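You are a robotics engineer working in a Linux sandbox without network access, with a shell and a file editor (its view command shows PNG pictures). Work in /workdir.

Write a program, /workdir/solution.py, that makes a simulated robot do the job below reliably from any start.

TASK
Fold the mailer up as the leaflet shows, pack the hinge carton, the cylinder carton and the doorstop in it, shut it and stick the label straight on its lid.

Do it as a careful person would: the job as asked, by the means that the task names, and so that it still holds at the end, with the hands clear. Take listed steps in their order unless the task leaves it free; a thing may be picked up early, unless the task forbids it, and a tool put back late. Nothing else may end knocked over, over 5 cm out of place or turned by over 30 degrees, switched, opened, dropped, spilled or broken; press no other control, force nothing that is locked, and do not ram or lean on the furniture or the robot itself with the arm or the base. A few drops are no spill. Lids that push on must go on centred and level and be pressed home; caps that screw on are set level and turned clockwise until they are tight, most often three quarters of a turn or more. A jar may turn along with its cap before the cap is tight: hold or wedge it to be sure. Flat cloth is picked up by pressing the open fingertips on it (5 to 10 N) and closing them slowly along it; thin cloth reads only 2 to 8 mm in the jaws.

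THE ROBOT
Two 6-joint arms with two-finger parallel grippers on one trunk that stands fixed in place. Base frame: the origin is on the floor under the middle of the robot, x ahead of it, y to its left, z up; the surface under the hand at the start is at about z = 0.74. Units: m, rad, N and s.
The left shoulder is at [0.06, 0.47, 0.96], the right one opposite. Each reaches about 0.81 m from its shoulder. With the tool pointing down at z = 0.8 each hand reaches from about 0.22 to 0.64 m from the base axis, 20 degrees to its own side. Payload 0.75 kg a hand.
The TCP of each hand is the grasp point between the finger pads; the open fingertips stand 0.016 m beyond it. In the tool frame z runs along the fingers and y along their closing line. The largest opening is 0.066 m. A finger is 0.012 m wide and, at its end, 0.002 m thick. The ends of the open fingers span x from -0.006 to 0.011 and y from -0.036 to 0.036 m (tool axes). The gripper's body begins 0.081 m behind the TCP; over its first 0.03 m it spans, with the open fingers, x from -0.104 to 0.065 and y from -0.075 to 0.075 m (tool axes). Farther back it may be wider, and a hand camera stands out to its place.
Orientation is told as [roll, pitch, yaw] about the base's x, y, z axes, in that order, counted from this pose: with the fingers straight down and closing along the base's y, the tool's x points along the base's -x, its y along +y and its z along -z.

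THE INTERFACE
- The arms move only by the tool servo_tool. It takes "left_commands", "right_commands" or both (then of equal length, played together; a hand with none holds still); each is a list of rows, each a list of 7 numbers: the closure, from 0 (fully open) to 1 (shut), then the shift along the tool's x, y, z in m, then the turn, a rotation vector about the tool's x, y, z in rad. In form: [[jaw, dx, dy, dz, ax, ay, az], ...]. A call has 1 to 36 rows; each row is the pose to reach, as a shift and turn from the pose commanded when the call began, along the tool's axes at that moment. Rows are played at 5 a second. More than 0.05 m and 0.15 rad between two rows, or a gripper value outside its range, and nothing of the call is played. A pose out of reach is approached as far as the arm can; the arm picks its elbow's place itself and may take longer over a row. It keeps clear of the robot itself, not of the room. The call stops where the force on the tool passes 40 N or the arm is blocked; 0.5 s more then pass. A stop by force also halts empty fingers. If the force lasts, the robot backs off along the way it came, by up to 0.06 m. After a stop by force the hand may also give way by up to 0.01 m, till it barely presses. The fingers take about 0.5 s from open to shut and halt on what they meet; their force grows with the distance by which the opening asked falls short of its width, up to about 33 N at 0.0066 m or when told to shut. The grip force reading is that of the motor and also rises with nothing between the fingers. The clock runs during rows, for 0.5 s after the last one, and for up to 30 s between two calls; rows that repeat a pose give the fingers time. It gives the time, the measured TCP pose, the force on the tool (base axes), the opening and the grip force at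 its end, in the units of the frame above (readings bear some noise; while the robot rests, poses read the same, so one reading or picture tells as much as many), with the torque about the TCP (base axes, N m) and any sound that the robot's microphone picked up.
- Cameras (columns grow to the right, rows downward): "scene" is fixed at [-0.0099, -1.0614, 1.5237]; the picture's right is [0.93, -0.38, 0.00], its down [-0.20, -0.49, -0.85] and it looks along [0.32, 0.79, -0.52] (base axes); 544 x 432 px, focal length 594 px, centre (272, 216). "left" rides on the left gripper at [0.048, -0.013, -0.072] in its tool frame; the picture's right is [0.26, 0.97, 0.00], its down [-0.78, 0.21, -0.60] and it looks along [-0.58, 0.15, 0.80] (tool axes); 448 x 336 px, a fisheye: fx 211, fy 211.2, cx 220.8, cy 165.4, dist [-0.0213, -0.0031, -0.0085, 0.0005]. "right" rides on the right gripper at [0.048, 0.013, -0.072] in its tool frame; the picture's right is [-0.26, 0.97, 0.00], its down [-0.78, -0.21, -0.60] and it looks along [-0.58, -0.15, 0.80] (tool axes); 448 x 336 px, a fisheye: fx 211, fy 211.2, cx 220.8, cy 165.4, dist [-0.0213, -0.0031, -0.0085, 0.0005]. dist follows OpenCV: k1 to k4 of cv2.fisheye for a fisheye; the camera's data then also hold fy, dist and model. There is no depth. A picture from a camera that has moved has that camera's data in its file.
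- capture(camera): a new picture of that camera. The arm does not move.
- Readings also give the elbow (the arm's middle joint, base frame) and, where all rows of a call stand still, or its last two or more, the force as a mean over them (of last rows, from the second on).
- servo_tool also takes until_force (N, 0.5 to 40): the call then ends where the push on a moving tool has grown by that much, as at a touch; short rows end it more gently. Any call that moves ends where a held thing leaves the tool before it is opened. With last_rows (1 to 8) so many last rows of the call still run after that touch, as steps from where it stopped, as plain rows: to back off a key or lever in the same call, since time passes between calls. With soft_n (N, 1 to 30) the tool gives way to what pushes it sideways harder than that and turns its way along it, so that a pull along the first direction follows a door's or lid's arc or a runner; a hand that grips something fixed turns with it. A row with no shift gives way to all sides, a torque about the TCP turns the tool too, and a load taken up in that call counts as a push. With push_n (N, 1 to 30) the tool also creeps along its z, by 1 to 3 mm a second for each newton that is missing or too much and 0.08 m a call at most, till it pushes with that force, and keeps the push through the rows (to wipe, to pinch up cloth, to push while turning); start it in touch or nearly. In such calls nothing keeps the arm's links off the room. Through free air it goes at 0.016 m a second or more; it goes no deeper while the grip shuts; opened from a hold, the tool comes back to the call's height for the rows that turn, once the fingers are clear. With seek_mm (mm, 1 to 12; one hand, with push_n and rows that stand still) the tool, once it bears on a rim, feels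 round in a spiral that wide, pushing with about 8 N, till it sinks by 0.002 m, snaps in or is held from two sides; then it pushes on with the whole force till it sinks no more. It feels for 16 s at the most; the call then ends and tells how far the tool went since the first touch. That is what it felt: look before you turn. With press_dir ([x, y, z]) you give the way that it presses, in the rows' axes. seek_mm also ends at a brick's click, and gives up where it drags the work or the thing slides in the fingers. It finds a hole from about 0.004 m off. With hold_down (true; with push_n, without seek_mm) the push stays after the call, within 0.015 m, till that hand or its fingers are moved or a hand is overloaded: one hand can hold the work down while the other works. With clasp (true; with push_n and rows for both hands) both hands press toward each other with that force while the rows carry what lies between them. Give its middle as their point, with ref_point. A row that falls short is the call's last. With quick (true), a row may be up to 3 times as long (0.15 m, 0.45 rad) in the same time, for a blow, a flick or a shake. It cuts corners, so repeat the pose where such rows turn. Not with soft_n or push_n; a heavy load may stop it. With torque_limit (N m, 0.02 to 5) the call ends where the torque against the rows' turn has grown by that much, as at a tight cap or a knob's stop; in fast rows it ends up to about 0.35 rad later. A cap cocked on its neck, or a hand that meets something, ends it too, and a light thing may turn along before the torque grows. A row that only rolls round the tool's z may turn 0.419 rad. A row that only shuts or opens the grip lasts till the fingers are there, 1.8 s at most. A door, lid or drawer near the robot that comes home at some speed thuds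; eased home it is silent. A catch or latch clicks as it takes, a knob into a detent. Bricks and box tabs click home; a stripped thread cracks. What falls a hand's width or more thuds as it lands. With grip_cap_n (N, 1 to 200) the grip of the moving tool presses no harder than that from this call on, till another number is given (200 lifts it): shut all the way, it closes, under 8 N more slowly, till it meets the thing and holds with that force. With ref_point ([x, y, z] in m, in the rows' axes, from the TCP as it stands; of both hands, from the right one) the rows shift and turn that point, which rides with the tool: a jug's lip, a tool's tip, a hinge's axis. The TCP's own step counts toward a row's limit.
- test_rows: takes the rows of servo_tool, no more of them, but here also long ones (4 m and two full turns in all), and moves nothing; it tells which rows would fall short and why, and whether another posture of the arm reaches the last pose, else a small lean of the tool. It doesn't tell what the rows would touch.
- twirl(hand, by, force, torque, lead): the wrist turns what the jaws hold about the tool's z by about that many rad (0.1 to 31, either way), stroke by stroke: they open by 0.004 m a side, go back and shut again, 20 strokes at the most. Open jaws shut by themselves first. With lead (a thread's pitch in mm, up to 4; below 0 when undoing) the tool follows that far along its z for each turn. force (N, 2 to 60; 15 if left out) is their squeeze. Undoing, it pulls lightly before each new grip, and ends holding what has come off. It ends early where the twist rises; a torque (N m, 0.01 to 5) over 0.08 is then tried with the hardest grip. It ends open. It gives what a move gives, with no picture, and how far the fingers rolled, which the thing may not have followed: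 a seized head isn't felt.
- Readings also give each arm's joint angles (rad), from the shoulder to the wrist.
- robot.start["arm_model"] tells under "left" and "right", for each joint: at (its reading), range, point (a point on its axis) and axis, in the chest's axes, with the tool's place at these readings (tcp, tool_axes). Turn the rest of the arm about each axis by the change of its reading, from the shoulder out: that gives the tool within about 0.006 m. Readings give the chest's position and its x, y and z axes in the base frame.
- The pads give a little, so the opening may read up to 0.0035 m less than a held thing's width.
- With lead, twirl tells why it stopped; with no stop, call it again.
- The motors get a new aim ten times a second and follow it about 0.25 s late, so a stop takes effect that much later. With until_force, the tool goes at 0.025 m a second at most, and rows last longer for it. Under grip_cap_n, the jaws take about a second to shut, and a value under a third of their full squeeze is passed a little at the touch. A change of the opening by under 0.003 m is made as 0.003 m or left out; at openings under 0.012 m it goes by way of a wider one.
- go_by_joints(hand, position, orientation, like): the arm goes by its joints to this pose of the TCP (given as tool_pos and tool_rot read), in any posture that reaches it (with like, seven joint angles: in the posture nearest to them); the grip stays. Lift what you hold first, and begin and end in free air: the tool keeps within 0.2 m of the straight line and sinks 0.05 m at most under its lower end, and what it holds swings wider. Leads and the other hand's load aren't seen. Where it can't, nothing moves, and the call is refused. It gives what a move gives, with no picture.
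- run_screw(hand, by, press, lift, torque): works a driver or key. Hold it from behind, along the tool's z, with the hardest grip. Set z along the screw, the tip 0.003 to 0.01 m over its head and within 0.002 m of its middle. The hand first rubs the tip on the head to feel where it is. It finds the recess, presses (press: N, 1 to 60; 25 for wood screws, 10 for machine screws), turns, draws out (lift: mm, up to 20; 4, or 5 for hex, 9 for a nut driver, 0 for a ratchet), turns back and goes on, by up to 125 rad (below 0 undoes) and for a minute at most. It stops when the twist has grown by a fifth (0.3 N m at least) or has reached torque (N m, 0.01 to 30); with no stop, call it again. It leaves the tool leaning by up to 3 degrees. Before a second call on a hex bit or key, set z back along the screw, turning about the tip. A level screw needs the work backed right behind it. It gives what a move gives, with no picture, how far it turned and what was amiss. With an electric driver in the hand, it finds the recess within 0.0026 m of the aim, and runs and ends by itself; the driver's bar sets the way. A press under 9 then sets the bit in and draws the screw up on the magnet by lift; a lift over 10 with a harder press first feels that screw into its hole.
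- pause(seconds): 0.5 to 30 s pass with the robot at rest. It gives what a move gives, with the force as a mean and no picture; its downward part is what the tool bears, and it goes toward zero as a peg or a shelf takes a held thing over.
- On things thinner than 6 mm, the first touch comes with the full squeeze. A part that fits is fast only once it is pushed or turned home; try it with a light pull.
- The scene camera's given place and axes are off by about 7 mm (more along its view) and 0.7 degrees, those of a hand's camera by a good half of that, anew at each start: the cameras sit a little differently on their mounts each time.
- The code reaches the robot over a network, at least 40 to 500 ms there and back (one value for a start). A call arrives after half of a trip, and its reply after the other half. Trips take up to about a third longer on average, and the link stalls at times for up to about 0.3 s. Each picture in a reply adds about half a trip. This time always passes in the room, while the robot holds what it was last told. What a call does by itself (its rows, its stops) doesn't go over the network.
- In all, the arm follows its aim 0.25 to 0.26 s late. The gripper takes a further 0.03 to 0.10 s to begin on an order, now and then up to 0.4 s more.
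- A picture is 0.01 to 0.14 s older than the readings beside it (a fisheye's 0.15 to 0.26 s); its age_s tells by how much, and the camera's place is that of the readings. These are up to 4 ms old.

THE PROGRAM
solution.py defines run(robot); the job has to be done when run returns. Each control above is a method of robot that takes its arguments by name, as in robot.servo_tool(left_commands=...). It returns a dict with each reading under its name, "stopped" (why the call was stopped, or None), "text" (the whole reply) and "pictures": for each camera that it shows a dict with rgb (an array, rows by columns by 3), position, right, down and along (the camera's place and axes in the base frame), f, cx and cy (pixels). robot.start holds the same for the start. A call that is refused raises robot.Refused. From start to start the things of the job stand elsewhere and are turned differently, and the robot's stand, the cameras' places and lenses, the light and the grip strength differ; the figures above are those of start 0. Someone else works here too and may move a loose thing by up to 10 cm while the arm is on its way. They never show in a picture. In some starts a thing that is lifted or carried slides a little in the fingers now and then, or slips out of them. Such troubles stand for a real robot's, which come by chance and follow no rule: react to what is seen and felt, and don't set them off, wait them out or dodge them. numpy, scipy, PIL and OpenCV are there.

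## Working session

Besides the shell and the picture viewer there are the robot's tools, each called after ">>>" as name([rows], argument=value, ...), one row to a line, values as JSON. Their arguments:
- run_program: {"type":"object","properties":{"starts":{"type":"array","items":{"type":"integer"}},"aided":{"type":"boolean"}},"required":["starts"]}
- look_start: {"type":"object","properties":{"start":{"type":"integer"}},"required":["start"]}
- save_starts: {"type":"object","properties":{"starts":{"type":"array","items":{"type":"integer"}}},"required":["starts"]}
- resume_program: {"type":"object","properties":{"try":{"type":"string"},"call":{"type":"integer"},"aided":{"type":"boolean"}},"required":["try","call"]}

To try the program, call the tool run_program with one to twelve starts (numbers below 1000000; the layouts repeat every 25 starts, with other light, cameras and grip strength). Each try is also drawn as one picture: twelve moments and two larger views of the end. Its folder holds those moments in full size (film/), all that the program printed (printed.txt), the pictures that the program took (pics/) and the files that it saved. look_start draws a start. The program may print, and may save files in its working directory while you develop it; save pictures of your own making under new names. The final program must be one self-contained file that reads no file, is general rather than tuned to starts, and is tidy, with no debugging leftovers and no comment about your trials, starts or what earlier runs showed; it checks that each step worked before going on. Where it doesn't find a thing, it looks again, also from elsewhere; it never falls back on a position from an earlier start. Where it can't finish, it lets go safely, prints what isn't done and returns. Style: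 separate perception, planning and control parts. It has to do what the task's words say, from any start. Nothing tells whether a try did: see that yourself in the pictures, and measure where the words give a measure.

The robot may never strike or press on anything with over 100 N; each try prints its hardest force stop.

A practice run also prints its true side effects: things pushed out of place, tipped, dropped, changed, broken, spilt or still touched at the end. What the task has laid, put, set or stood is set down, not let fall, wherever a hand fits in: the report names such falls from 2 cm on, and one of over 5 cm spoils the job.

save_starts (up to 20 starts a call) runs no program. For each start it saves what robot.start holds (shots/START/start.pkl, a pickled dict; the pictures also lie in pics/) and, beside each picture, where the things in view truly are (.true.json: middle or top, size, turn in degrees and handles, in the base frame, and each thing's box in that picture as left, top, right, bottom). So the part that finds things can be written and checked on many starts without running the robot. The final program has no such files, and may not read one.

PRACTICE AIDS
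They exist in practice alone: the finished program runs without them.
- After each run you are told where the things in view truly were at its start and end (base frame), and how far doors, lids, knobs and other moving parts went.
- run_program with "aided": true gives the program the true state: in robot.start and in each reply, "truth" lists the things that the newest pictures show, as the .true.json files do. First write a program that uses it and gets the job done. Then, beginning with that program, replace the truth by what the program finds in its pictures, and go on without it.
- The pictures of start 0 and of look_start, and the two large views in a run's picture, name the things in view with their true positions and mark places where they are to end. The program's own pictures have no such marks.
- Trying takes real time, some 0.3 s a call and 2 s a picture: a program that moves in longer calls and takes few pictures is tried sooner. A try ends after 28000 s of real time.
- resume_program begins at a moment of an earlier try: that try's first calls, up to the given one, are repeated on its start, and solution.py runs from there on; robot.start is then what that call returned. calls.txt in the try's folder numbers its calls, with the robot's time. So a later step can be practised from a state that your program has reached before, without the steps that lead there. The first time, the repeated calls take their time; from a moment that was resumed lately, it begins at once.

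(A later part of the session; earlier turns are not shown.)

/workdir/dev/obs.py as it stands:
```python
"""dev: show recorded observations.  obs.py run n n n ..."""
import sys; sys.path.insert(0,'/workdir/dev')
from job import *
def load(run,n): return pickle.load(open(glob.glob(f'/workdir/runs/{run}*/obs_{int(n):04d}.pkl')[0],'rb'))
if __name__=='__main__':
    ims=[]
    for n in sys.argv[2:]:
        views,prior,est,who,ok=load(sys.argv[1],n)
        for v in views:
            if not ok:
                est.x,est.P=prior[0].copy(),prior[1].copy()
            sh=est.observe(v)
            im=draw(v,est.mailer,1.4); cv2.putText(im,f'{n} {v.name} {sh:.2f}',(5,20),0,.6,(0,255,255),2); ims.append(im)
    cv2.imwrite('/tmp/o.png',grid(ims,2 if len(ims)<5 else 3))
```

```bash
cd /workdir; cat src/d_planning.py
```

```text
# ======================================================================================
# Planning
# ======================================================================================

class Obstacles:
    """A cloud of points that a hand has to keep clear of, besides the table, the robot's stand and its shoulders."""

    STAND_X, STAND_Z = 0.155, 0.84
    SHOULDER, SHOULDER_RADIUS, SHOULDER_Z = (0.06, 0.47), 0.1, 1.0
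    PLANES = [np.unique(ConvexHull(part).equations.round(5), axis=0) for part in gripper_parts(0)]
    LOAD = block((-48, 48), (-30, 30), (-20, 8))

    def __init__(self, clouds, loaded=False):
        self.points = np.vstack([np.empty((0, 3)), *clouds])
        self.loaded = loaded

    def clearance(self, hold, table=True):
        """How far a gripper at this hold is from the nearest obstacle (below 0: in it)."""
        parts = gripper_parts(hold.opening) + [self.LOAD] * self.loaded
        corners = hold(np.vstack(parts))
        off_shoulder = np.linalg.norm(np.abs(corners[:, :2]) - self.SHOULDER, axis=1) - self.SHOULDER_RADIUS
        least = min(np.maximum(corners[:, 0] - self.STAND_X, corners[:, 2] - self.STAND_Z).min(), 0.06,
                    np.maximum(off_shoulder, corners[:, 2] - self.SHOULDER_Z).min(),
                    corners[:, 2].min() - TABLE_Z if table else 1.0)
        points = hold.inverse()(self.points)
        points = points[(np.abs(points - (-0.025, 0, -0.115)) < (0.145, 0.135, 0.185)).all(1)]
        for k, part in enumerate(parts):
            gaps = np.maximum(part.min(0) - points, points - part.max(0)).max(1)
            if k in (0, 2):
                near = points[gaps < least] - EY * (1 - k) * hold.opening / 2
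                gaps = np.maximum(gaps[gaps < least], (near @ self.PLANES[k][:, :3].T + self.PLANES[k][:, 3]).max(1))
            least = gaps.min(initial=least)
        return least


def arm_cloud(estimator, hand, q, opening):
    """Points on a gripper and its forearm."""
    hold = estimator.tip(hand, q)
    parts = gripper_parts(opening)
    fingers = [np.linspace(part[:4], part[-4:], 5).reshape(-1, 3) for part in parts[0:3:2]]
    joints = estimator.kinematics[hand].chain(q)[1]
    forearm = np.linspace(joints[2], joints[4], 16)[:, None] + np.vstack([np.eye(3), -np.eye(3)]) * 0.03
    return np.vstack([hold(np.vstack(fingers + [box_cloud(part) for part in parts[4:]])), forearm.reshape(-1, 3)])


def find_route(estimator, hand, start, goal, openings, obstacles, margin):
    """Joint readings, from `start` to `goal`, between which the hand can move straight with room to spare.
    On the way it changes from the first of two openings to the second."""
    def length(a, b):
        return np.linalg.norm((a - b) * (0.5, 0.5, 0.35, 0.15, 0.25, 0.12))

    def hold(q):
        nearly_there = length(q, goal) < 0.3 * length(q, start)
        return Hold(estimator.tip(hand, q), openings[1] if nearly_there else max(openings))

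    nodes, ends = [start, goal], [hold(start), hold(goal)]
    tight = [min(obstacles.clearance(end), margin) - 1.5 * MM for end in ends]
    for q, end in zip((start, goal), ends):
        out, other = EY * SIDE[hand], ends[end is ends[0]]
        shifts = [EZ * 0.04, EZ * 0.09, EZ * 0.15, -end.R[:, 2] * 0.05, -end.R[:, 2] * 0.1,
                  out * 0.1, out * 0.2, out * 0.1 + EZ * 0.08, out * 0.2 + EZ * 0.08,
                  -EX * 0.04 + EZ * 0.08, -EX * 0.06 + out * 0.12 + EZ * 0.08, other.p - end.p + EZ * 0.08,
                  np.array([0.33, SIDE[hand] * 0.3, 0.92]) - end.p]
        found = (estimator.joints_for(hand, end.shifted(shift), q) for shift in shifts)
        nodes += [q for q in found if q is not None and q[2] > 0.25 and obstacles.clearance(hold(q)) > margin * 0.8]

    def free(a, b):
        shares = np.linspace(0, 1, int(length(a, b) / 0.012) + 3)[1:-1]
        for share in shares[np.argsort(np.arange(len(shares)) % 4, kind="stable")]:
            q = a + (b - a) * share
            wanted = min(margin * 0.8, *(room + 0.12 * length(q, end) for room, end in zip(tight, (start, goal))))
            if obstacles.clearance(hold(q)) < wanted:
                return False
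        return True

    queue, reached = [(0.0, 0.0, [0])], set()
    while queue:
        _, cost, path = heapq.heappop(queue)
        last = nodes[path[-1]]
        if path[-1] in reached or (len(path) > 1 and not free(nodes[path[-2]], last)):
            continue
        if path[-1] == 1:
            return [nodes[k] for k in path]
        reached.add(path[-1])
        for k, node in enumerate(nodes):
            if k not in reached:
                further = cost + length(last, node) + 0.01
                heapq.heappush(queue, (further + length(node, goal), further, path + [k]))
    return None


def slack(estimator, hand, holds, frames=None):
    """How freely an arm goes through some holds, from 0 (not at all) to 1; for each of some frames, if given."""
    p, R = np.array([hold.p for hold in holds]), np.array([hold.R for hold in holds])
    if frames is not None:
        p, R = frames[0][:, None] + p @ frames[1].transpose(0, 2, 1), frames[1][:, None] @ R
    q = estimator.postures(hand, p, R)
    low, high = estimator.kinematics[hand].limits.T
    low = np.maximum(low, (-4, -4, Kinematics.STRAIGHT, -4, 0.2, -4))
    room = (np.minimum(q - low, high - q) / (0.3, 0.1, 0.35, 0.3, 0.2, 0.3)).min((-1, -2))
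    return (room * (np.abs(np.diff(q, axis=-2)).max((-1, -2), initial=0) < 2.5)).clip(0, 1)


def leaflet_cloud(place):
    board = on_table(*place) @ Pose(R=turn(EY * 26 * DEG))
    return board(box_cloud(block((0, 0), (-215, 215), (0, 310))))


def feeder_cloud(label_place):
    body, tongue = block((-19, 108), (-62, 62), (0, 76)), block((-40, -19), (-31, 31), (75, 76))
    return on_table(*label_place)(np.vstack([box_cloud(body, 0.012), box_cloud(tongue, 0.012)]))


def thing_cloud(thing):
    x, y, z = thing.size / MM / (2, 2, 1)
    return thing.pose(thing.points if thing.round else box_cloud(block((-x, x), (-y, y), (0, z)), 0.008))


def stand_cloud(estimator):
    """The edge of the robot's stand, as near as it seems to either arm by its own readings."""
    errors = []
    for hand, kinematics in estimator.kinematics.items():
        low = at((260, 140, 30), leaning(-90, 45, 0)).sided(hand).moved(on_table(0, 0, 0))
        q = estimator.postures(hand, low.p, low.R)
        errors.append((estimator.tool(hand, q)(-EZ * 0.08) - kinematics.forward(q)(-EZ * 0.08))[0])
    return box_cloud(block((157, 157), (-500, 500), (740, 845)), 0.015) + EX * max(*errors, 0.003)


def table_frames(places):
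    """The origins and the axes of frames on the table, for an array of places (x, y, yaw)."""
    x, y, yaw = np.transpose(places)
    return np.column_stack([x, y, 0 * x + TABLE_Z]), Rotation.from_rotvec(yaw[:, None] * EZ).as_matrix()


class Work:
    """One way to do a step. `strokes` lists what the hands do, as (hand, holds laid out for the left hand);
    `shapes` lists the shapes that the mailer takes."""

    CELL, CORNER, SIZE = 6 * MM, np.array([-0.33, -0.48, 0.0]), (126, 160, 36)

    def __init__(self, strokes, shapes):
        self.strokes = [(hand, [hold.sided(hand) for hold in holds]) for hand, holds in strokes]
        self.shapes = shapes

    def distance(self):
        """For each cell round the mailer, how far off the room is that the work takes (mm)."""
        points = [folded(shape).cloud() - EZ * TABLE_Z for shape in self.shapes]
        shares = np.linspace(0, 1, 5)[:, None, None, None]
        fingers, body = gripper_parts(0)[:4], np.vstack([box_cloud(part, 0.01) for part in gripper_parts(0)[4:]])
        fingers = [(part[:, None] * shares + part[None] * (1 - shares)).reshape(-1, 3) for part in fingers]
        for _, holds in self.strokes:
            for hold in holds[:1] + resample(holds[0], holds[1:] or holds, 0.08, 0.5):
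                spread = [finger + EY * side * hold.opening / 2 for finger, side in zip(fingers, (1, 1, -1, -1))]
                points.append(hold(np.vstack(spread + [body])))
        free = np.ones(self.SIZE, bool)
        cells = np.round((np.vstack(points) - self.CORNER) / self.CELL).astype(int)
        cells[:, 2] = cells[:, 2].clip(0)
        free[tuple(cells[((cells >= 0) & (cells < self.SIZE)).all(1)].T)] = False
        return (distance_transform_edt(free) * self.CELL / MM).clip(0, 100).astype(np.uint8)

    def room(self, places, points):
        """How near the work comes to each point (columns), with the mailer at each place (rows)."""
        origins, axes = table_frames(places)
        cells = ((points - origins[:, None]) @ axes - self.CORNER) / self.CELL + EZ * 1e-3
        return map_coordinates(self.distance, np.moveaxis(cells, -1, 0), float, order=1, cval=100) * MM

    def cost(self, estimator, places, fixed):
        """How awkward the work is with the mailer at each place; infinite where it cannot be done."""
        frames = table_frames(places)
        free = np.min([slack(estimator, hand, holds, frames) for hand, holds in self.strokes], 0)
        room = np.zeros(len(places))
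        room[free > 0] = self.room(places[free > 0], fixed).min(1)
        cost = 3 * (1 - free) ** 2 + 4 * ((0.028 - room).clip(0) / 0.02) ** 2
        return np.where(room > 0.007, cost, np.inf)


class Sites:
    """Where the mailer should lie for each step, so that the arms reach and it is seldom moved."""

    GRID = np.mgrid[0.285:0.41:0.01, -0.08:0.19:0.015, -30:31:5].reshape(3, -1).T * (1, 1, DEG)
    SCALE, MOVE = np.array([0.04, 0.12, 25 * DEG]), 1.2

    def __init__(self, estimator, steps, fixed):
        self.estimator, self.steps, self.things, self.stand = estimator, steps, fixed, stand_cloud(estimator)
        self.shun_stand(0)

    def shun_stand(self, by):
        """Rate all places, keeping farther off the robot's stand than so far."""
        self.stand = self.stand + EX * by
        self.fixed = np.vstack([self.stand, *self.things])
        self.costs = {step: self.rate(step, self.GRID).min(0) for step in self.steps}

    def rate(self, step, places):
        odd = 0.15 * (((places - (0.36, 0.02, 0)) / self.SCALE) ** 2).sum(1)
        return np.array([work.cost(self.estimator, places, self.fixed) + odd + 0.05 * k
                         for k, work in enumerate(self.steps[step])])

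    def course(self, first, place, reluctance=0.0):
        """For a step and all that follow it: the mailer's place and the way to work there.
        `reluctance` adds to the cost of moving the mailer for that first step."""
        steps = list(self.steps)[list(self.steps).index(first):]
        places = np.vstack([place, self.GRID])
        values = [np.zeros(len(places))]
        for step in steps[::-1]:
            here = np.r_[self.rate(step, places[:1]).min(0), self.costs[step]].clip(0, 100)
            values.insert(0, here + np.minimum(values[0], values[0].min() + self.MOVE))
        k, course = 0, []
        for step, value in zip(steps, values):
            if value[k] > value.min() + self.MOVE + reluctance * (step == first):
                k = np.argmin(value + 0.1 * np.linalg.norm((places - places[k]) / self.SCALE, axis=1))
            course.append((places[k], self.steps[step][self.rate(step, places[k:k + 1]).argmin()]))
        return course


def between(start, end, step=0.02):
    """Places on the table from one to another."""
    return np.linspace(start, end, int(np.linalg.norm((end - start) * (1, 1, 0.25)) / step) + 2)


def room_for(course, place, points):
    """How far each point stays from the mailer and the hands, all through a course."""
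    room = np.full(len(points), 0.1)
    for site, work in course:
        room = np.minimum(room, work.room(site[None], points)[0])
        if (site != place).any():
            room = np.minimum(room, (work if "left top" in work.shapes[0] else BLANK).room(between(place, site), points).min(0))
        place = site
    return room


BLANK = Work([], [{}])


# Strokes are laid out for the left hand, in the mailer's frame, in mm and degrees.

def at(point, axes, opening=66.0, finger=0):
    """The hold that puts one fingertip (+1 or -1 along the tool's y), or their middle, at a point."""
    middle = np.asarray(point, float) - axes[:, 1] * finger * opening / 2
    return Hold(Pose(middle * MM, axes), opening * MM)


def lowest(hold):
    return hold(np.vstack(gripper_parts(hold.opening)))[:, 2].min()


def resting(hold, z):
    """The same hold at the height at which its lowest point is at z."""
    return hold.shifted(EZ * (z * MM - lowest(hold)))


def folded(angles):
    """The mailer in its own frame (on the table), with some creases folded by degrees."""
    return Mailer((0, 0, 0), {hinge: angles.get(hinge, 0) * DEG for hinge in HINGES})


def on_panel(name, angles, point, axes=np.eye(3)):
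    """A pose that rides on a panel, given as if the blank lay flat."""
    shape = folded(angles)
    return shape.base.inverse() @ shape.frame[name] @ Pose(np.array(point) * MM, axes)


def rolled_side(hand):
    return {f"{hand} {part}": angle for part, angle in (("front ear", 90), ("back ear", 90), ("outer", 90), ("top", 81), ("inner", 99))}


def side_spans(hand):
    """The angles that a side may have after a roll that has not clicked."""
    return {f"{hand} outer": range(0, 96, 5), f"{hand} inner": range(-20, 111, 5)}


WALLS_UP = {"front": 60, "back": 50, "lid": -8}
HALF_TRAY = {"front": 90, "back": 90, "lid": -1, **rolled_side("left")}
TRAY = {**HALF_TRAY, **rolled_side("right")}
SHUT_LID = {"lid": 91, "tuck": 89, "left wing": 89, "right wing": 89}

LOOKOUTS = [at((370, 340, 230), leaning(0, 0, 0)), at((450, 320, 210), leaning(0, 0, -50))]
SEARCHES = [at((300, 470, 200), leaning(0, 0, 0)), at((380, 180, 260), leaning(0, 10, -30)), at((420, 330, 200), leaning(0, 0, -170))]
CALIBRATION = [at(point, leaning(*lean)) for point, lean in (
    ((0, 170, 170), (0, 0, -20)), ((-20, 160, 110), (-60, 30, -90)), ((20, 150, 100), (-90, 30, -20)),
    ((90, 130, 110), (-30, 25, -140)), ((-50, 140, 80), (0, 15, 10)))]
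VIEWPOINTS = [at((-45, 150, 160), leaning(-70, 15, -60)), at((-60, 190, 120), leaning(-60, 30, -40)),
              at((0, 200, 150), leaning(-90, 20, -100))]
PADS = [resting(at((x, y, 0), leaning(-55, tilt, looking)), 2.8) for tilt in (0, 18)
        for x, y in ((0, 125), (0, 165), (35, 135), (30, 200), (-20, 75), (95, 128), (190, 112)) for looking in (-20, 20, -60)]


def choose_pad(estimator, hand, mailer, places, fixed):
    """Where a hand can bear on flat card all the way through some places, or None."""
    frames, obstacles, rated = table_frames(places), Obstacles(fixed), []
    card = mailer.base.inverse()(mailer.cloud())
    standing = Obstacles([mailer.base(card[card[:, 2] > 0.008])])
    for k, pad in enumerate(PADS):
        pad = pad.sided(hand)
        if pad.p[0] < 0.06 or mailer.degrees("back") < 5:
            free = slack(estimator, hand, [pad.shifted(EZ * z) for z in (-0.01, 0.07)], frames).min()
< truncated lines 297-424 >


def ear_clamp(wall_angle):
    """Level fingers bear on the back ear's corner and draw its wall up, till they lie across both ears."""
    x, y, z = on_panel("left back ear", {"back": wall_angle, "left back ear": 70}, (107.4, 155.4, 1.4)).p / MM
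    axes = leaning(-90, 75, -90)
    bearing = np.array([x - 8, y, z + 9 * np.tan(max(wall_angle - 60, 0) * DEG)])
    return at(bearing - axes @ (13, 0, -38), axes, 4)


CLAMP_ROLL = 2


def spread_clamp(roll):
    """The fingers spread over both ears, rolled by some degrees so as to bear more on the back one."""
    hold = ear_clamp(92)
    return Hold(Pose(hold.p, turn(hold.R[:, 2] * -roll * DEG) @ hold.R), 0.02)


class SideFold:
    """A side is scooped up while the other hand tilts the mailer, stood up and rolled over the ears.
    Then the jaws close on the double wall and rock it, till its tabs drop into their slots."""

    def __init__(self):
        side = self.flap = Flap((0, 103.2), 129.4, 0)

        def outer_finger(radius, angle, tilt, forward):
            return at(side.point(radius, angle, 2) - EX * 10, side.axes(tilt, forward), 50, side.finger)

        def inner_finger(y, z, tilt, forward, opening):
            return at((-7, y, z), side.axes(tilt, forward), opening, -side.finger)

        def under(radius, angle, tilt=40, forward=0):
            return inner_finger(*side.point(radius, angle, 4)[1:], tilt, forward, 8)

        def rolled(angle, radius, tilt, opening):
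            c, s = np.cos(angle * DEG), np.sin(angle * DEG)
            return inner_finger(103.2 - 3.5 * (1 - c) - radius * s + 3 * c, 64.6 + 3.5 * s + radius * c + 3 * s,
                                tilt, 22, opening)

        self.first_scoop = [outer_finger(*row, 38, 0) for row in ((150, 25), (146, 5.5), (114, 7), (113, 18), (113, 32))]
        self.crease = [outer_finger(113, *row) for row in ((46, 35, 3), (60, 28, 10), (74, 22, 18), (88, 20, 22))]
        self.back_off = [outer_finger(*row) for row in ((113, 65, 24, 15), (113, 45, 30, 8), (160, 40, 30, 8))]
        self.low_scoop = [under(*row) for row in ((146, 30), (144, 9), (123, 9), (122, 20), (122, 30))]
        self.high_scoop = [under(*row) for row in ((190, 42), (168, 30), (118, 44))]
        self.stand = [under(120, 45, 40, 2), under(118, 60, 30, 10), under(117, 75, 22, 18), rolled(0, 54, 20, 8)]
        self.roll = {row[0]: rolled(*row) for row in ((25, 52, 18, 30), (50, 49, 15, 58), (75, 47, 10, 64), (100, 47, 5, 63),
                                                      (120, 49, 0, 57), (138, 52, 0, 45), (152, 54, 0, 36))}
        low, *self.rock = (at((-7, 99.8, z), side.axes(tilt, 22), 0) for tilt, z in (
            (0, 17), (-6, 17), (-12, 17), (6, 17), (-12, 17), (0, 21), (8, 17), (-6, 15), (-15, 17), (0, 15)))
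        self.squeeze = [low.shifted(-EY * 0.005).opened(0.018), low]
        self.leave = [low.shifted(EZ * 0.015).opened(0.036), low.shifted(EZ * 0.015).opened(0.036).backed(0.075)]
        self.rolling = self.stand + self.roll_from(0) + self.squeeze + self.rock + self.leave
        self.clamp = self.clamping(50)

    def roll_from(self, curl):
        return [hold for angle, hold in self.roll.items() if angle > min(curl, 95)]

    def stand_curled(self, outer, curl):
        """The way to stand up a side that has sprung back from a roll, with its end curled inward by some degrees."""
        def by_end(angle, gap, tilt, opening):
            shape = {"left outer": angle, "left top": curl * 0.4, "left inner": curl * 0.6}
            point = on_panel("left inner", shape, (-7, 224, -gap)).p / MM
            return at(point, self.flap.axes(tilt, 22), opening, -self.flap.finger)

        def by_wall(angle, gap, tilt, opening):
            return at(self.flap.point(54, angle, gap) - EX * 7, self.flap.axes(tilt, 22), opening, self.flap.finger)

        key, openings = (by_end, (30, 30, 45, 58)) if curl < 75 else (by_wall, (66, 66, 62, 56))
        holds = [key(*row) for row in zip(np.linspace(outer, 88, 4), (9, 2, 2, 2), (44, 36, 27, 16), openings)]
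        return [holds[0].backed(0.06)] + holds

    @staticmethod
    def clamping(wall_angle):
        holds = [ear_clamp(angle) for angle in np.linspace(wall_angle, 92, 8)]
        return [holds[0].shifted(EZ * 0.05 + EY * 0.03), holds[0].shifted(EZ * 0.015), *holds, spread_clamp(CLAMP_ROLL)]


SIDE_FOLD = SideFold()
WALL_PINCHES = [at((-7, 99.8, 32), leaning(0, 8, 180), 0), at((-34, 99.8, 34), leaning(0, 12, 0), 0)]


class SecondSide(Work):
    """The left hand pinches the finished double wall and tilts the mailer, for the right hand to get under its side."""

    def __init__(self, pinch):
        self.pinch = pinch
        self.tilt = [pinch.moved(about(EY * 0.1046, -EX * angle * DEG)) for angle in (6, 12, 18, 24)]
        super().__init__([("right", SIDE_FOLD.high_scoop + SIDE_FOLD.rolling), ("left", [pinch] + self.tilt)], [HALF_TRAY])


def on_tuck(lid, tuck, radius, y, behind=-1.4):
    """A point of the tuck flap, `radius` from its crease."""
    return on_panel("tuck", {"back": 89, "lid": lid, "tuck": tuck}, (244.3 + radius, y, -behind)).p / MM


def on_lid(lid, radius, y):
    """A point of the lid's outer face, `radius` from its crease."""
    return on_panel("lid", {"back": 89, "lid": lid}, (124.7 + radius, y, 0)).p / MM


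def top_pinch(lean):
    """The way to a pinch from above on the upright tuck flap, deep enough to take in the lid's edge."""
    axes = turn(-EX * lean * DEG) @ leaning(0, -1, -90)
    above, down = (at(on_tuck(0, 0, radius, 62), axes, 50) for radius in (20, -8))
    return [above.shifted(EY * 0.065), above, down]


def tuck_pinch(lid, tuck, opening, y=78):
    """The hold on the tuck flap from its side."""
    return at(on_tuck(lid, tuck, 26, y), turn(-EY * (lid + tuck - 1) * DEG) @ tool_axes(-EY, -EZ), opening)


TOP_PINCHES = [top_pinch(lean) for lean in (0, 10, 20)]
TUCK_TAKE = [tuck_pinch(0, 0, 30, y) for y in (125, 95, 78)]
TUCK_FOLD = [tuck_pinch(*angles, 0) for angles in ((15, 20), (30, 55), (42, 95), (52, 65), (61, 45), (45, 42), (32, 44))]
TUCK_LEAVE = [tuck_pinch(32, 44, 14), tuck_pinch(32, 44, 14, 125)]
TUCK_VIEW = at((-60, 130, 190), leaning(-60, 25, -90), 60)
BACKSTOPS = [[at((67 + gap, y, 33), tool_axes(-np.array(backward), EX), opening) for gap in (14, -2)]
             for y, backward, opening in ((28, (0.38, 0.6, 0.7), 54), (42, (0.34, 0.72, 0.6), 46), (55, (0.3, 0.78, 0.55), 40))]


def lid_cradle(lid, tuck):
    """One finger folds the tuck flap and leads it in behind the front wall; the other shuts the lid."""
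    def axes(tilt):
        return turn(-EY * tilt * DEG) @ leaning(-90, 14, -90)

    def both(lid, tuck, radius, tilt, opening):
        return at(on_tuck(lid, tuck, radius, -16, 1), axes(tilt), opening, -1)

    first = both(lid, tuck, 36, 20, 50)
    fold = [both(*row) for row in ((43, 50, 38, 24, 50), (51, 60, 38, 28, 50), (53, 74, 38, 32, 50),
                                   (54, 90, 38, 36, 50), (55, 106, 38, 40, 46), (56, 122, 38, 42, 38),
                                   (63, 121, 37, 42, 36), (69, 114, 33, 42, 36))]
    shut = [at(on_lid(angle, 90, -16), axes(tilt), 40, 1) for angle, tilt in ((76, 25), (84, 5), (91, -5))]
    return [first.shifted(EZ * 0.02), first] + fold, shut


def in_box(y, z, opening=0.0, pitch=5):
    """A hold inside the open box, with the camera turned away from the lid."""
    return at((2, y, z), leaning(0, pitch, 180), opening)


class LabelGrip:
    """A pinch of the right hand on the label's near end, laid out in the label's frame: the origin on the
    table under its middle, x along its length. `tilt` tells how flat the fingers lie along the label."""

    HALF, TAB, DEPTH = 40.0, 26.7, 13.0

    def __init__(self, tilt, swivel, looking):
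        self.bend, self.oddness = (90 - tilt) * DEG, ((tilt - 43) / 13) ** 2 + (swivel / 50) ** 2
        self.axes = turn(-EY * tilt * DEG) @ leaning(90, swivel, looking)

    def key(self, x, z, opening=0.0):
        """The hold with the lower fingertip at (x, z)."""
        return at((x, 0, z), self.axes, opening, -int(np.sign(self.axes[0, 1])))

    def pinched(self, level):
        """Where the fingertips are when the label lies at a level with its end bent up."""
        rest = self.TAB - self.DEPTH
        return self.TAB - self.HALF - rest * np.cos(self.bend), level + 0.5 + rest * np.sin(self.bend)

    def in_hand(self):
        """The label's frame, from the fingertips, once it has come off the feeder and straightened."""
        return self.key(0, 0).inverse() @ Pose(R=turn(EY * self.bend)) @ Pose(EX * (self.HALF - self.DEPTH) * MM)

    def take(self, level):
        """The ways under the label's free end, into the pinch, and up off the feeder."""
        x, z = self.pinched(level)
        under, low = self.DEPTH - self.HALF, level - 4 - self.DEPTH * np.tan(self.bend)
        wide = (level + 7 - low) / np.cos(self.bend)
        return ([self.key(-56, low + 60, wide), self.key(-52, low, wide), self.key(under, low, wide)],
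                [self.key(under, level, wide), self.key(x, z, 16), self.key(x, z)],
                [self.key(x + 2, z + 15), self.key(x + 10, z + 40), self.key(x + 10, z + 80)])

    def showings(self):
        """Holds in the mailer's frame in which the right hand shows the label's face to the left hand's camera."""
        for heading in (70, 50, 90, 30, 110, 10):
            face = Pose((0, 0, 0.145), turn(EZ * heading * DEG) @ turn(EY * self.bend))
            axes = leaning(heading - 180, max(self.bend / DEG - 22, 15), heading - 180)
            yield Hold(face @ self.in_hand().inverse(), 0.0), at(face.p / MM - axes @ (-36, 9, 90), axes)

    def lay(self, level):
        """The far end touches first; then the hand swings down about it."""
        free = 2 * self.HALF - self.DEPTH
        x, z = self.pinched(level)
        arc = [(self.HALF - free * np.cos(a), level + free * np.sin(a)) for a in (self.bend + 4 * DEG) * np.array([1, 0.75, 0.5])]
        over = self.key(arc[0][0], arc[0][1] + 10)
        return over, [self.key(*point) for point in arc] + [self.key(x, z + 1)]

    def leave(self, level):
        x, z = self.pinched(level)
        return [self.key(x, z, 16), self.key(x - 10, z - 2, 16), self.key(x - 20, z + 2, 16), self.key(x - 20, z + 40, 16)]


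LABEL_SPOT = Pose((0, -0.02, 0))
LID_LEVEL = 64.4
LID_HOLDS = [[resting(at((x, -20, 0), leaning(heading, tilt, -25), 0), LID_LEVEL + z) for x, z in ((62, 32), (50, 10), (50, 0))]
             for heading, tilt in ((-115, 32), (-102, 38))]
DABS = [resting(at((x, 0, 0), leaning(0, 12, 0), opening), LID_LEVEL)
        for x, opening in ((0, 8), (0, 42), (-20, 8), (-32, 42), (28, 42), (28, 8))]


def make_steps():
    """For each step that needs the mailer at a fitting place, the ways to do it."""
    steps, side = {}, SIDE_FOLD
    for wall in ("back", "front"):
        steps[wall] = [WallFold(wall, hand, held_at) for hand in HANDS for held_at in (212, 182)]
    for hand in HANDS:
        for wall in ("front", "back"):
            steps[f"{hand} {wall} ear"] = [EarSweep(wall, hand, swivel, 200) for swivel in (30, 15, 0)]
    steps["left side"] = [Work([("left", side.first_scoop + side.crease + side.back_off), ("right", front_take(-95)),
                                ("left", side.low_scoop + side.rolling), ("left", front_take(-95)), ("right", side.clamp)],
                               [WALLS_UP])]
    steps["right side"] = [SecondSide(pinch) for pinch in WALL_PINCHES]
    strokes = [("right", sum(lid_cradle(27, 45), [])), ("left", BACKSTOPS[0]), ("right", TUCK_TAKE + TUCK_FOLD + TUCK_LEAVE),
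               ("left", LID_HOLDS[0][1:]), ("left", [in_box(-43, 5, 50, 8), in_box(38, 5, 60, 8)])]
    strokes += [(hand, holds) for hand in HANDS for holds in (TOP_PINCHES[0], wing_sweep(174)[0])]
    steps["box"] = [Work(strokes, [TRAY])]
    return steps


STEPS = make_steps()


def grasps(thing):
    """Holds on a thing in its own frame, the plainest first, each with its pitch if it also suits the box."""
    leans = [(pitch, 0) for pitch in (8, 13, 3, 20, -8, 28, -18, 35, -28, -35)]
    leans += [(pitch, roll) for size in (8, 16) for roll in (size, -size) for pitch in (8, 20, -10, 32, -25)]
    for pitch, roll in leans:
        for look in range(0, 360, 15 if thing.round else 180):
            axes = turn(EZ * look * DEG) @ turn(EX * roll * DEG) @ leaning(180, pitch, 0)
            yield resting(at((0, 0, 0), axes), 4), pitch if 0 < pitch < 15 and not roll else None


def choose_grasp(estimator, thing, obstacles):
    """The plainest grasp that the left hand reaches with room for its fingers, or None."""
    rated = []
    for k, (hold, pitch) in enumerate(grasps(thing)):
        there = hold.moved(thing.pose)
        free = slack(estimator, "left", [there, there.shifted(EZ * 0.09)])
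        if free > 0.05:
            room = min(obstacles.clearance(there.shifted(EZ * z), table=False) for z in (0, 0.03))
            rated.append(((pitch is None) + k * 0.004 + (1 - free) ** 2 + max(0.004 - room, 0) * 300, k, hold, pitch))
    return min(rated)[2:] if rated else None


def parking_place(estimator, thing, hold, room, table):
    """A place for a thing, held by `hold`, where it is out of the way and easy to pick up again.
    `room(points)` tells how clear points are of the work and of other things."""
    spots = np.mgrid[0.24:0.62:0.015, 0.14:0.62:0.015].reshape(2, -1).T
    spots = spots[table.depth(spots) > 0.06]
    places = np.column_stack([spots.repeat(12, 0), np.tile(np.arange(12) * 30 * DEG, len(spots))])
    frames = table_frames(places)
    plain = next(grasps(thing))[0]
    free = np.minimum(*(slack(estimator, "left", [each, each.shifted(EZ * 0.09)], frames) for each in (hold, plain)))
    places, origins, axes, free = (values[free > 0.1] for values in (places, *frames, free))
    points = origins[:, None] + thing.points @ axes.transpose(0, 2, 1)
    clear = room(points.reshape(-1, 3)).reshape(len(places), -1).min(1)
    way = np.linalg.norm(places[:, :2] - thing.place[:2], axis=1)
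    return places[np.argmin(way * 2 + (1 - free) ** 2 + (0.045 - clear).clip(0) * 80)]


def label_grips(estimator, label, base):
    """Pinches on the label; first those that the right arm manages best, both at the feeder and over the lid."""
    def rating(grip):
        over, down = grip.lay(LID_LEVEL)
        taking = [hold.moved(on_table(*label.place)) for hold in sum(grip.take(label.level / MM), [])]
        laying = [hold.moved(base @ LABEL_SPOT) for hold in [over] + down + grip.leave(LID_LEVEL)]
        free = min(slack(estimator, "right", holds) for holds in (taking, laying))
        room = min(Obstacles([]).clearance(hold) for hold in taking[:2] + laying[-2:])
        return grip.oddness + 3 * (1 - free) ** 2 + 100 * (free <= 0) + (max(0.035 - room, 0) / 0.013) ** 2

    return sorted((LabelGrip(tilt, swivel, looking) for tilt in (45, 38, 30, 55) for swivel in range(-45, 61, 10)
                   for looking in (90, -90)), key=rating)
```

```bash
cd /workdir; for r in runs/075_*; do echo $r; awk '/^== 7 roll/{c++} c==1' $r/log.txt | awk '/^== 8/{exit} {print}' | grep -E "clamp|roll_left_side:5[0-9]+<attempt" | cut -c1-190 | tail -5; done
```

```text
runs/075_start103
    288 pinch_front:453<clamp_walls:489 l at[-62.  57.  38.] off[ 4. -1.  2.] o2.1 Fz3
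    289 clamp_walls:490<roll_left_side:510 l at[-61.  56.  39.] off[-0. -2.  4.] o2.1 Fz7
    291 clamp_walls:492<roll_left_side:510 r at[  2. -75.  59.] off[ 3.  4. 10.] o18.5 Fz12
  [295] clamp_walls:496<roll_left_side:510 l 0.79 [376.  -9.  -3.] d[ 3. -1. -1.] f=87 b=85 lid=-3 LfE=84? LbE=88? Lo=32? RfE=89 RbE=81/88
  [310] roll_left_side:509<attempt:180 lr 0.76 0.70 [377. -13.  -3.] d[ 3. -2.  0.] lid=-4/-0 RfE=89/86 RbE=88/85
runs/075_start105
    284 pinch_front:453<clamp_walls:489 l at[-62.  55.  37.] off[ 4. -3.  1.] o2.1 Fz2
    285 clamp_walls:490<roll_left_side:510 l at[-61.  57.  36.] off[ 0. -2.  2.] o2.1 Fz2
    287 clamp_walls:492<roll_left_side:510 r at[  0. -72.  59.] off[ 0.  7. 11.] o19.0 Fz10
  [291] clamp_walls:496<roll_left_side:510 l 0.87 [375.  26.  -1.] d[-1.  3.  0.] f=87 b=88 lid=-4/-0 LfE=83? LbE=87? Lo=34? RfE=89 RbE=84/89
  [306] roll_left_side:509<attempt:180 lr 0.82 0.80 [375.  23.  -1.] d[-1.  2.  0.] lid=-4/-0 RfE=88 RbE=87
runs/075_start106
    268 pinch_front:453<clamp_walls:489 l at[-65.  57.  36.] off[ 1. -1.  0.] o2.3 Fz2
    269 clamp_walls:490<roll_left_side:510 l at[-62.  57.  36.] off[-1. -1.  1.] o2.3 Fz4
    271 clamp_walls:492<roll_left_side:510 r at[  2. -74.  58.] off[ 3.  4. 10.] o17.8 Fz10
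  [275] clamp_walls:496<roll_left_side:510 l 0.77 [383.  -7.  -2.] d[ 8. -2.  0.] f=89 b=88 lid=-3/-0 LfE=83? LbE=87? Lo=33? Ltop=0/4 RfE=88 RbE=84
  [290] roll_left_side:509<attempt:180 lr 0.76 0.79 [383.  -8.  -2.] d[ 7. -3. -0.] lid=-4/0 RfE=87 RbE=86
runs/075_start107
    230 pinch_front:453<clamp_walls:489 l at[-61.  55.  40.] off[ 5. -3.  4.] o2.2 Fz2
    231 clamp_walls:490<roll_left_side:510 l at[-60.  55.  39.] off[ 1. -3.  5.] o2.2 Fz4
    233 clamp_walls:492<roll_left_side:510 r at[  2. -74.  59.] off[ 2.  5. 12.] o19.0 Fz10
  [237] clamp_walls:496<roll_left_side:510 l 0.76 [402.  41.  -3.] d[1. 4. 0.] f=87 b=88 lid=-4/-0 LfE=87? LbE=90? Lo=36? RfE=87 RbE=86/90
  [252] roll_left_side:509<attempt:180 lr 0.75 0.79 [403.  38.  -3.] d[1. 5. 0.] lid=-4/-0 RfE=87 RbE=89
runs/075_start108
    258 pinch_front:453<clamp_walls:489 l at[-63.  57.  37.] off[ 3. -1.  1.] o2.0 Fz4
    259 clamp_walls:490<roll_left_side:510 l at[-62.  56.  37.] off[-0. -2.  3.] o2.0 Fz4
    261 clamp_walls:492<roll_left_side:510 r at[  2. -75.  58.] off[2. 4. 9.] o18.2 Fz12
  [265] clamp_walls:496<roll_left_side:510 l 0.80 [385.  -8.  -2.] d[-3.  2.  0.] f=87 b=86 lid=-2 LfE=84? LbE=89? Lo=33? RfE=89 RbE=83/89
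  [281] roll_left_side:509<attempt:180 lr 0.73 0.76 [385.  -8.  -2.] d[-3.  4. -0.] lid=-4/0 RfE=88 RbE=87
runs/075_start111
runs/075_start112
runs/075_start114
    269 pinch_front:453<clamp_walls:489 l at[-64.  56.  38.] off[ 2. -2.  2.] o2.1 Fz2
    270 clamp_walls:490<roll_left_side:510 l at[-63.  56.  38.] off[-2. -2.  3.] o2.1 Fz8
    272 clamp_walls:492<roll_left_side:510 r at[  1. -74.  60.] off[ 1.  5. 14.] o19.1 Fz11
  [276] clamp_walls:496<roll_left_side:510 l 0.79 [371.  93.   1.] d[ 2. -1.  0.] f=89 b=85 lid=-3 LfE=86? LbE=89? Lo=32? RfE=90 RbE=85/92
  [290] roll_left_side:509<attempt:180 lr 0.70 0.76 [371.  89.   1.] d[ 2. -1.  0.] lid=-4/-1 RfE=89 RbE=87
runs/075_start115
    237 pinch_front:453<clamp_walls:489 l at[-63.  55.  37.] off[ 3. -3.  1.] o2.1 Fz1
    238 clamp_walls:490<roll_left_side:510 l at[-62.  58.  36.] off[-0. -0.  1.] o2.2 Fz2
    240 clamp_walls:492<roll_left_side:510 r at[  2. -74.  59.] off[ 2.  5. 11.] o18.6 Fz10
  [244] clamp_walls:496<roll_left_side:510 l 0.85 [379.   2.  -2.] d[ 1.  0. -0.] f=88 b=86 lid=-3 LfE=85? LbE=88? Lo=34? RfE=89/87 RbE=83/87
  [259] roll_left_side:509<attempt:180 lr 0.82 0.73 [378.  -1.  -2.] d[ 0.  0. -0.] lid=-4/-0 RfE=89/86 RbE=87
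runs/075_start116
    269 clamp_walls:490<roll_left_side:510 l at[-62.  58.  35.] off[-1. -0.  1.] o2.0 Fz3
    271 clamp_walls:492<roll_left_side:510 r at[  5. -75.  60.] off[ 5.  4. 12.] o17.7 Fz12
  [275] clamp_walls:496<roll_left_side:510 l 0.75 [381.  13.  -1.] d[ 1. -2. -1.] f=89 b=82/80 lid=-5/-1 LfE=85? LbE=87? Lo=34? RfE=88 RbE=84
  [297] roll_left_side:509<attempt:180 lr LOST 0.16 0.35 [384. -12.  -3.] d[  7. -28.  -4.] f=60/68! b=75/58! lid=-5/-1 LfE=85 LbE=87/82 Lo=50 Ltop=0/34! Li=0/72! RfE=88/83 RbE=84
  [303] roll_left_side:509<attempt:180 lr 0.54 0.74 [379.  15.   0.] d[ 2. -1. -1.] f=67 b=59 lid=-2? LfE=83 LbE=86/82 Lo=55/52 Ltop=0/34! Li=0/72! RfE=87/83 RbE=85
runs/075_start119
runs/075_start124
    254 pinch_front:453<clamp_walls:489 l at[-63.  57.  37.] off[ 3. -1.  1.] o2.0 Fz2
    255 clamp_walls:490<roll_left_side:510 l at[-62.  56.  37.] off[ 0. -2.  3.] o2.0 Fz3
    257 clamp_walls:492<roll_left_side:510 r at[  4. -76.  59.] off[ 4.  3. 12.] o18.4 Fz12
  [261] clamp_walls:496<roll_left_side:510 l 0.81 [402.   7.   4.] d[2. 0. 1.] f=88 b=81 LfE=84? LbE=86? Lo=32? RfE=89 RbE=86/88
  [285] roll_left_side:509<attempt:180 lr 0.64 0.71 [400.   9.   5.] d[2. 1. 1.] f=65 b=61 lid=-3 LfE=85 LbE=84 Lo=60/51! Ltop=0/38! Li=0/70! RfE=87/84 RbE=87
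```

```bash
cd /workdir; cat dev/raw.py; python dev/raw.py 079_start116:275 079_start116:279 079_start116:287 079_start116:322; ls runs/079_start116/film
```

```text
"""dev: raw recorded views.  raw.py run:n[:k] ...  (k: which view)"""
import sys; sys.path.insert(0,'/workdir/dev')
from obs import *
ims=[]
for a in sys.argv[1:]:
    run,n,*k=a.split(':'); views=load(run,n)[0]
    for v in ([views[int(k[0])]] if k else views):
        im=draw(v,None,1.6)[70:470,110:610].copy(); cv2.putText(im,f'{run[-3:]} {n} {v.name}',(5,20),0,.6,(0,255,255),2); ims.append(im)
cv2.imwrite('/tmp/o.png',grid(ims,3 if len(ims)>4 else 2))
00_0s.png
01_30s.png
02_68s.png
03_99s.png
04_128s.png
05_163s.png
06_224s.png
07_282s.png
08_358s.png
09_444s.png
10_585s.png
11_720s.png
```

View /tmp/o.png

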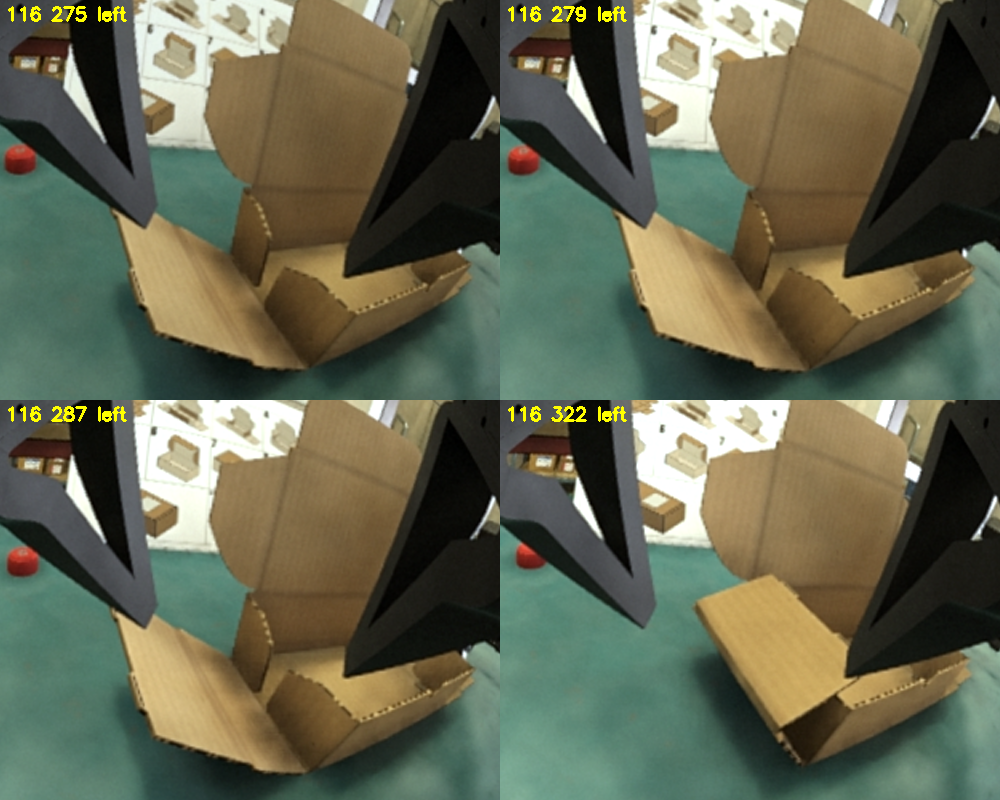

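```bash
cd /workdir; sed -n 297,424p src/d_planning.py | grep -n -A22 "def front_hold" ; cat src/c_control.py
```

```text
115:def front_hold(x=-61.5, z=36, opening=0):
116-    """The hold on the front wall from above."""
117-    return at((x, 52, z), leaning(0, 0, 90), opening)
118-
119-
120-def front_take(x):
121-    """The way to a pinch on the front wall, whose top edge is at x; the closing jaws stand the wall up."""
122-    middle = min(x + 15, -66)
123-    return [front_hold(middle, 90, 66), front_hold(middle, 36, 66), front_hold(-66, 36, 8)]
124-
125-
126-def front_leave(x):
127-    """Let go of the front wall, which is going to stand with its top edge near x."""
128-    return [front_hold(x / 2 - 31, 40, 30), front_hold(x, 45, 56), front_hold(x, 130, 56)]
# ======================================================================================
# Control
# ======================================================================================

OPEN, SHUT = 0.0, 1.0
SLIPPED, CRAMPED = "left the tool", "robot's body"      # in the reason for a stop


def closure(opening):
    return float(np.clip(1 - opening / MAX_OPENING, 0, 1))


def resample(start, waypoints, speed, spin):
    """Holds a row apart along waypoints, at `speed` m/s and `spin` rad/s at most."""
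    holds = [start] + list(waypoints)
    seconds = [max(*np.divide(a.gap(b), (speed, spin)), abs(a.opening - b.opening) / speed) + 1e-6
               for a, b in zip(holds[:-1], holds[1:])]
    clock = np.r_[0, np.cumsum(seconds)]
    rows = []
    for t in np.linspace(0, clock[-1], int(np.ceil(clock[-1] * 5)) + 1)[1:]:
        k = min(np.searchsorted(clock, t) - 1, len(seconds) - 1)
        rows.append(holds[k].toward(holds[k + 1], (t - clock[k]) / seconds[k]))
    return rows


class Arm:
    """One arm's readings and commands. Its joints trail their commands by sag and friction,
    so each command leads the aim by the `lag` expected for the way the joint is moving."""

    FRICTION = np.array([2.5, 6.0, 6.7, 1.5, 3.5, 3.0]) * 1e-3

    def __init__(self, hand, kinematics):
        self.hand, self.kinematics = hand, kinematics
        self.q = self.aim = kinematics.home
        self.trim = np.zeros(6)
        self.lag = self.band(self.q)[0] * 0.7
        self.command = kinematics.forward(self.aim + self.lag)
        self.jaw, self.opening, self.force, self.touching = OPEN, MAX_OPENING, np.zeros(3), False

    def read(self, reply):
        self.q = np.array(reply[f"{self.hand}_joint angles"])[Kinematics.JOINTS]
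        self.opening = reply[f"{self.hand}_opening"]
        self.force = np.array(reply[f"{self.hand}_force"])

    def band(self, q):
        """The middle and the half width of the lag of each joint."""
        pose, points, _ = self.kinematics.chain(q)
        lever = np.linalg.norm((0.55 * pose.p + 0.45 * points[4] - points[1])[:2])
        shoulder = np.eye(6)[1] * lever
        return -0.046 * shoulder, self.FRICTION + 0.025 * shoulder

    def start_from_reading(self):
        """Outside contact, take the arm to be where it reads."""
        if not self.touching:
            self.aim, self.lag = self.q, self.aim + self.lag - self.q

    def slackened(self):
        """The robot has dropped its command for one that keeps the arm where it is."""
        self.command = self.kinematics.forward(self.q + self.band(self.q)[0])

    def stopped(self):
        self.aim, self.lag = self.q, self.band(self.q)[0]
        self.slackened()

    def arrived(self):
        """Learn from where a free move ended. A wide miss means that the command is not the one in mind."""
        if self.kinematics.forward(self.aim).gap(self.kinematics.forward(self.q))[0] > 9 * MM:
            self.aim, self.command = self.q, self.kinematics.forward(self.q + self.lag)
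        self.trim = self.trim + 0.25 * (self.aim - self.q).clip(-0.01, 0.01)

    def lead(self, aim):
        """Advance the aim by one row; return the pose to command for it."""
        middle, half = self.band(aim)
        step = aim - self.aim
        settled = 1 - np.exp(-np.abs(step) / 0.004)
        self.lag = self.lag + (middle + self.trim + np.sign(step) * half - self.lag) * settled
        self.aim = aim
        return self.kinematics.forward(aim + self.lag)


class Rig:
    """The robot, moved in terms of where its fingertips truly are."""

    ROWS = 36

    def __init__(self, robot):
        self.robot = robot
        chest = np.array(robot.start["chest position"]).round(3)
        self.arms = {hand: Arm(hand, Kinematics(robot.start["arm_model"][hand], chest)) for hand in HANDS}
        self.gains = {name: colour_gains(data["rgb"]) for name, data in robot.start["pictures"].items()}
        self.estimator, self.heard = None, ""
        self.reset_calibration()
        self._read(robot.start)

    def reset_calibration(self):
        self.estimator = Estimator({hand: arm.kinematics for hand, arm in self.arms.items()})

    def _read(self, reply):
        for arm in self.arms.values():
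            arm.read(reply)
        self.heard += " ".join(line for line in reply["text"].splitlines() if "sound" in line or "heard" in line)

    def tip(self, hand):
        return Hold(self.estimator.tip(hand, self.arms[hand].q), self.arms[hand].opening)

    def aim(self, hand):
        return Hold(self.estimator.tip(hand, self.arms[hand].aim), (1 - self.arms[hand].jaw) * MAX_OPENING)

    def pressing(self, hand, hold, newtons):
        """The hold to aim at so that fingertips which touch at `hold` press down with a force."""
        lever = np.linalg.norm((hold.p - self.arms[hand].kinematics.points[1])[:2])
        return hold.shifted(-EZ * newtons * lever ** 2 / 0.32 * MM)

    def felt(self, hand, height):
        """Take note that the fingertips rest on something at a known height."""
        hold = self.tip(hand)
        lowest = hold(np.vstack(gripper_parts(hold.opening)))[:, 2].min()
        self.estimator.raise_arm(hand, np.clip(height - lowest, -4 * MM, 4 * MM))

    def view(self, name, data):
        view = View(name, data, {hand: arm.q for hand, arm in self.arms.items()},
                    {hand: arm.opening for hand, arm in self.arms.items()}, self.gains[name])
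        self.estimator.place(view)
        return view

    def look(self, name):
        return self.view(name, self.robot.capture(camera=name)["pictures"][name])

    def wait(self, seconds=0.5):
        self._read(self.robot.pause(seconds=seconds))

    def joint_path(self, hand, poses, q=None):
        """Joint readings along a path, or None if the arm cannot follow it smoothly."""
        q, path = self.arms[hand].aim if q is None else q, []
        for pose in poses:
            q = self.estimator.joints_for(hand, pose, q)
            if q is None or q[2] < 0.25:
                return None
            path.append(q)
        return path

    def play(self, tracks, rest=0, carrying=False, **options):
        """Play one hold a row for each hand in `tracks`, then `rest` still rows.
        Return why the robot stopped early, or None."""
        count = max(len(track) for track in tracks.values()) + rest
        plans = {}
        for hand, track in tracks.items():
            path = self.joint_path(hand, track)
            if path is None:
                raise Setback(f"the {hand} arm cannot reach {np.round(track[-1].p, 3)}")
            plan = [(q, closure(hold.opening)) for q, hold in zip(path, track)]
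            plans[hand] = plan + plan[-1:] * (count - len(plan))
        steps = [{hand: (self.arms[hand].lead(plan[k][0]), plan[k][1]) for hand, plan in plans.items()}
                 for k in range(count)]
        ends = {hand: (self.arms[hand].aim, self.arms[hand].lag) for hand in plans}
        while steps:
            steps = self._spread(steps)
            stop = self._send(steps[:self.ROWS], options)
            if stop and (carrying or SLIPPED not in stop):
                return stop
            row = re.search(r"row (\d+)", stop or "")
            steps = steps[int(row.group(1)) if row else self.ROWS:] or steps[-1:] * bool(stop)
        for hand, end in ends.items():
            arm = self.arms[hand]
            arm.aim, arm.lag = end
            if not arm.touching and count > 3:
                arm.arrived()
        return None

    def _spread(self, goals):
        """Steps through some goals, from the poses now commanded, none longer than a row may be."""
        steps = []
        for goal in goals:
            last = {hand: steps[-1][hand][0] if steps else self.arms[hand].command for hand in goal}
            gaps = np.array([last[hand].gap(pose) for hand, (pose, _) in goal.items()])
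            pieces = int((gaps / (0.048, 0.145)).max()) + 1
            steps += [{hand: (last[hand].toward(pose, (k + 1) / pieces), jaw) for hand, (pose, jaw) in goal.items()}
                      for k in range(pieces)]
        return steps

    def _call(self, steps, options):
        commands = {}
        for hand in steps[0]:
            moves = [(self.arms[hand].command.inverse() @ step[hand][0], step[hand][1]) for step in steps]
            commands[f"{hand}_commands"] = [[float(jaw), *move.p.tolist(), *rotvec(move.R).tolist()]
                                            for move, jaw in moves]
        try:
            reply = self.robot.servo_tool(**commands, **options)
        except self.robot.Refused as refusal:
            for hand in steps[0]:
                self.arms[hand].aim = self.arms[hand].q
            raise Setback(f"a move was refused: {refusal}") from None
        for hand, (pose, jaw) in steps[-1].items():
            self.arms[hand].command, self.arms[hand].jaw = pose, jaw
        self._read(reply)
        return reply

    def _send(self, steps, options):
        """Make one call. A stop slackens the idle hand too, which then has to bear down again."""
        reply = self._call(steps, options)
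        stop = reply["stopped"] or next((line for line in reply["text"].splitlines() if "out of reach" in line), None)
        for arm in self.arms.values():
            if arm.hand in steps[0]:
                if stop:
                    arm.stopped()
            elif reply["stopped"]:
                self._restore(arm)
        return stop

    def _restore(self, arm):
        wanted = arm.command
        for _ in range(3):
            arm.slackened()
            steps = [{arm.hand: (arm.command.toward(wanted, share), arm.jaw)} for share in (0.5, 1)]
            if not self._call(self._spread(steps), {})["stopped"]:
                return
        arm.stopped()

    def move(self, paths, speed=0.14, touching=False, rest=0, spin=0.55, **options):
        """Move hands through waypoints. `touching` tells that they end up pressing on something."""
        tracks = {}
        for hand, waypoints in paths.items():
            self.arms[hand].start_from_reading()
            self.arms[hand].touching = touching
            tracks[hand] = resample(self.aim(hand), waypoints, speed, spin)
        return self.play(tracks, rest, **options)

    def follow(self, hand, route, opening, **options):
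        """Take a free hand along a route given as joint readings, and set its opening on the way."""
        arm, path = self.arms[hand], []
        arm.touching = False
        arm.start_from_reading()
        for a, b in zip(route[:-1], route[1:]):
            gap = self.estimator.tip(hand, a).gap(self.estimator.tip(hand, b))
            count = int(max(np.abs(b - a).max() / 0.135, *np.divide(gap, (0.036, 0.135)))) + 1
            path += [*np.linspace(a, b, count + 1)[1:], b]
        openings = np.interp(np.linspace(0, 1, len(path)), (0.25, 0.6), (self.aim(hand).opening, opening))
        return self.play({hand: [Hold(self.estimator.tip(hand, q), o) for q, o in zip(path, openings)]}, **options)

    def settle(self, hand, goal, within=1.2 * MM):
        """Bring a free hand exactly to a pose."""
        for _ in range(3):
            if self.tip(hand).gap(goal)[0] < within:
                break
            self.move({hand: [goal]}, 0.05, rest=1)

    def grip(self, hand, jaw, **options):
        """Open or shut a hand where it is."""
        self._send([{hand: (self.arms[hand].command, jaw)}] * 3, options)
        return self.arms[hand].opening
```

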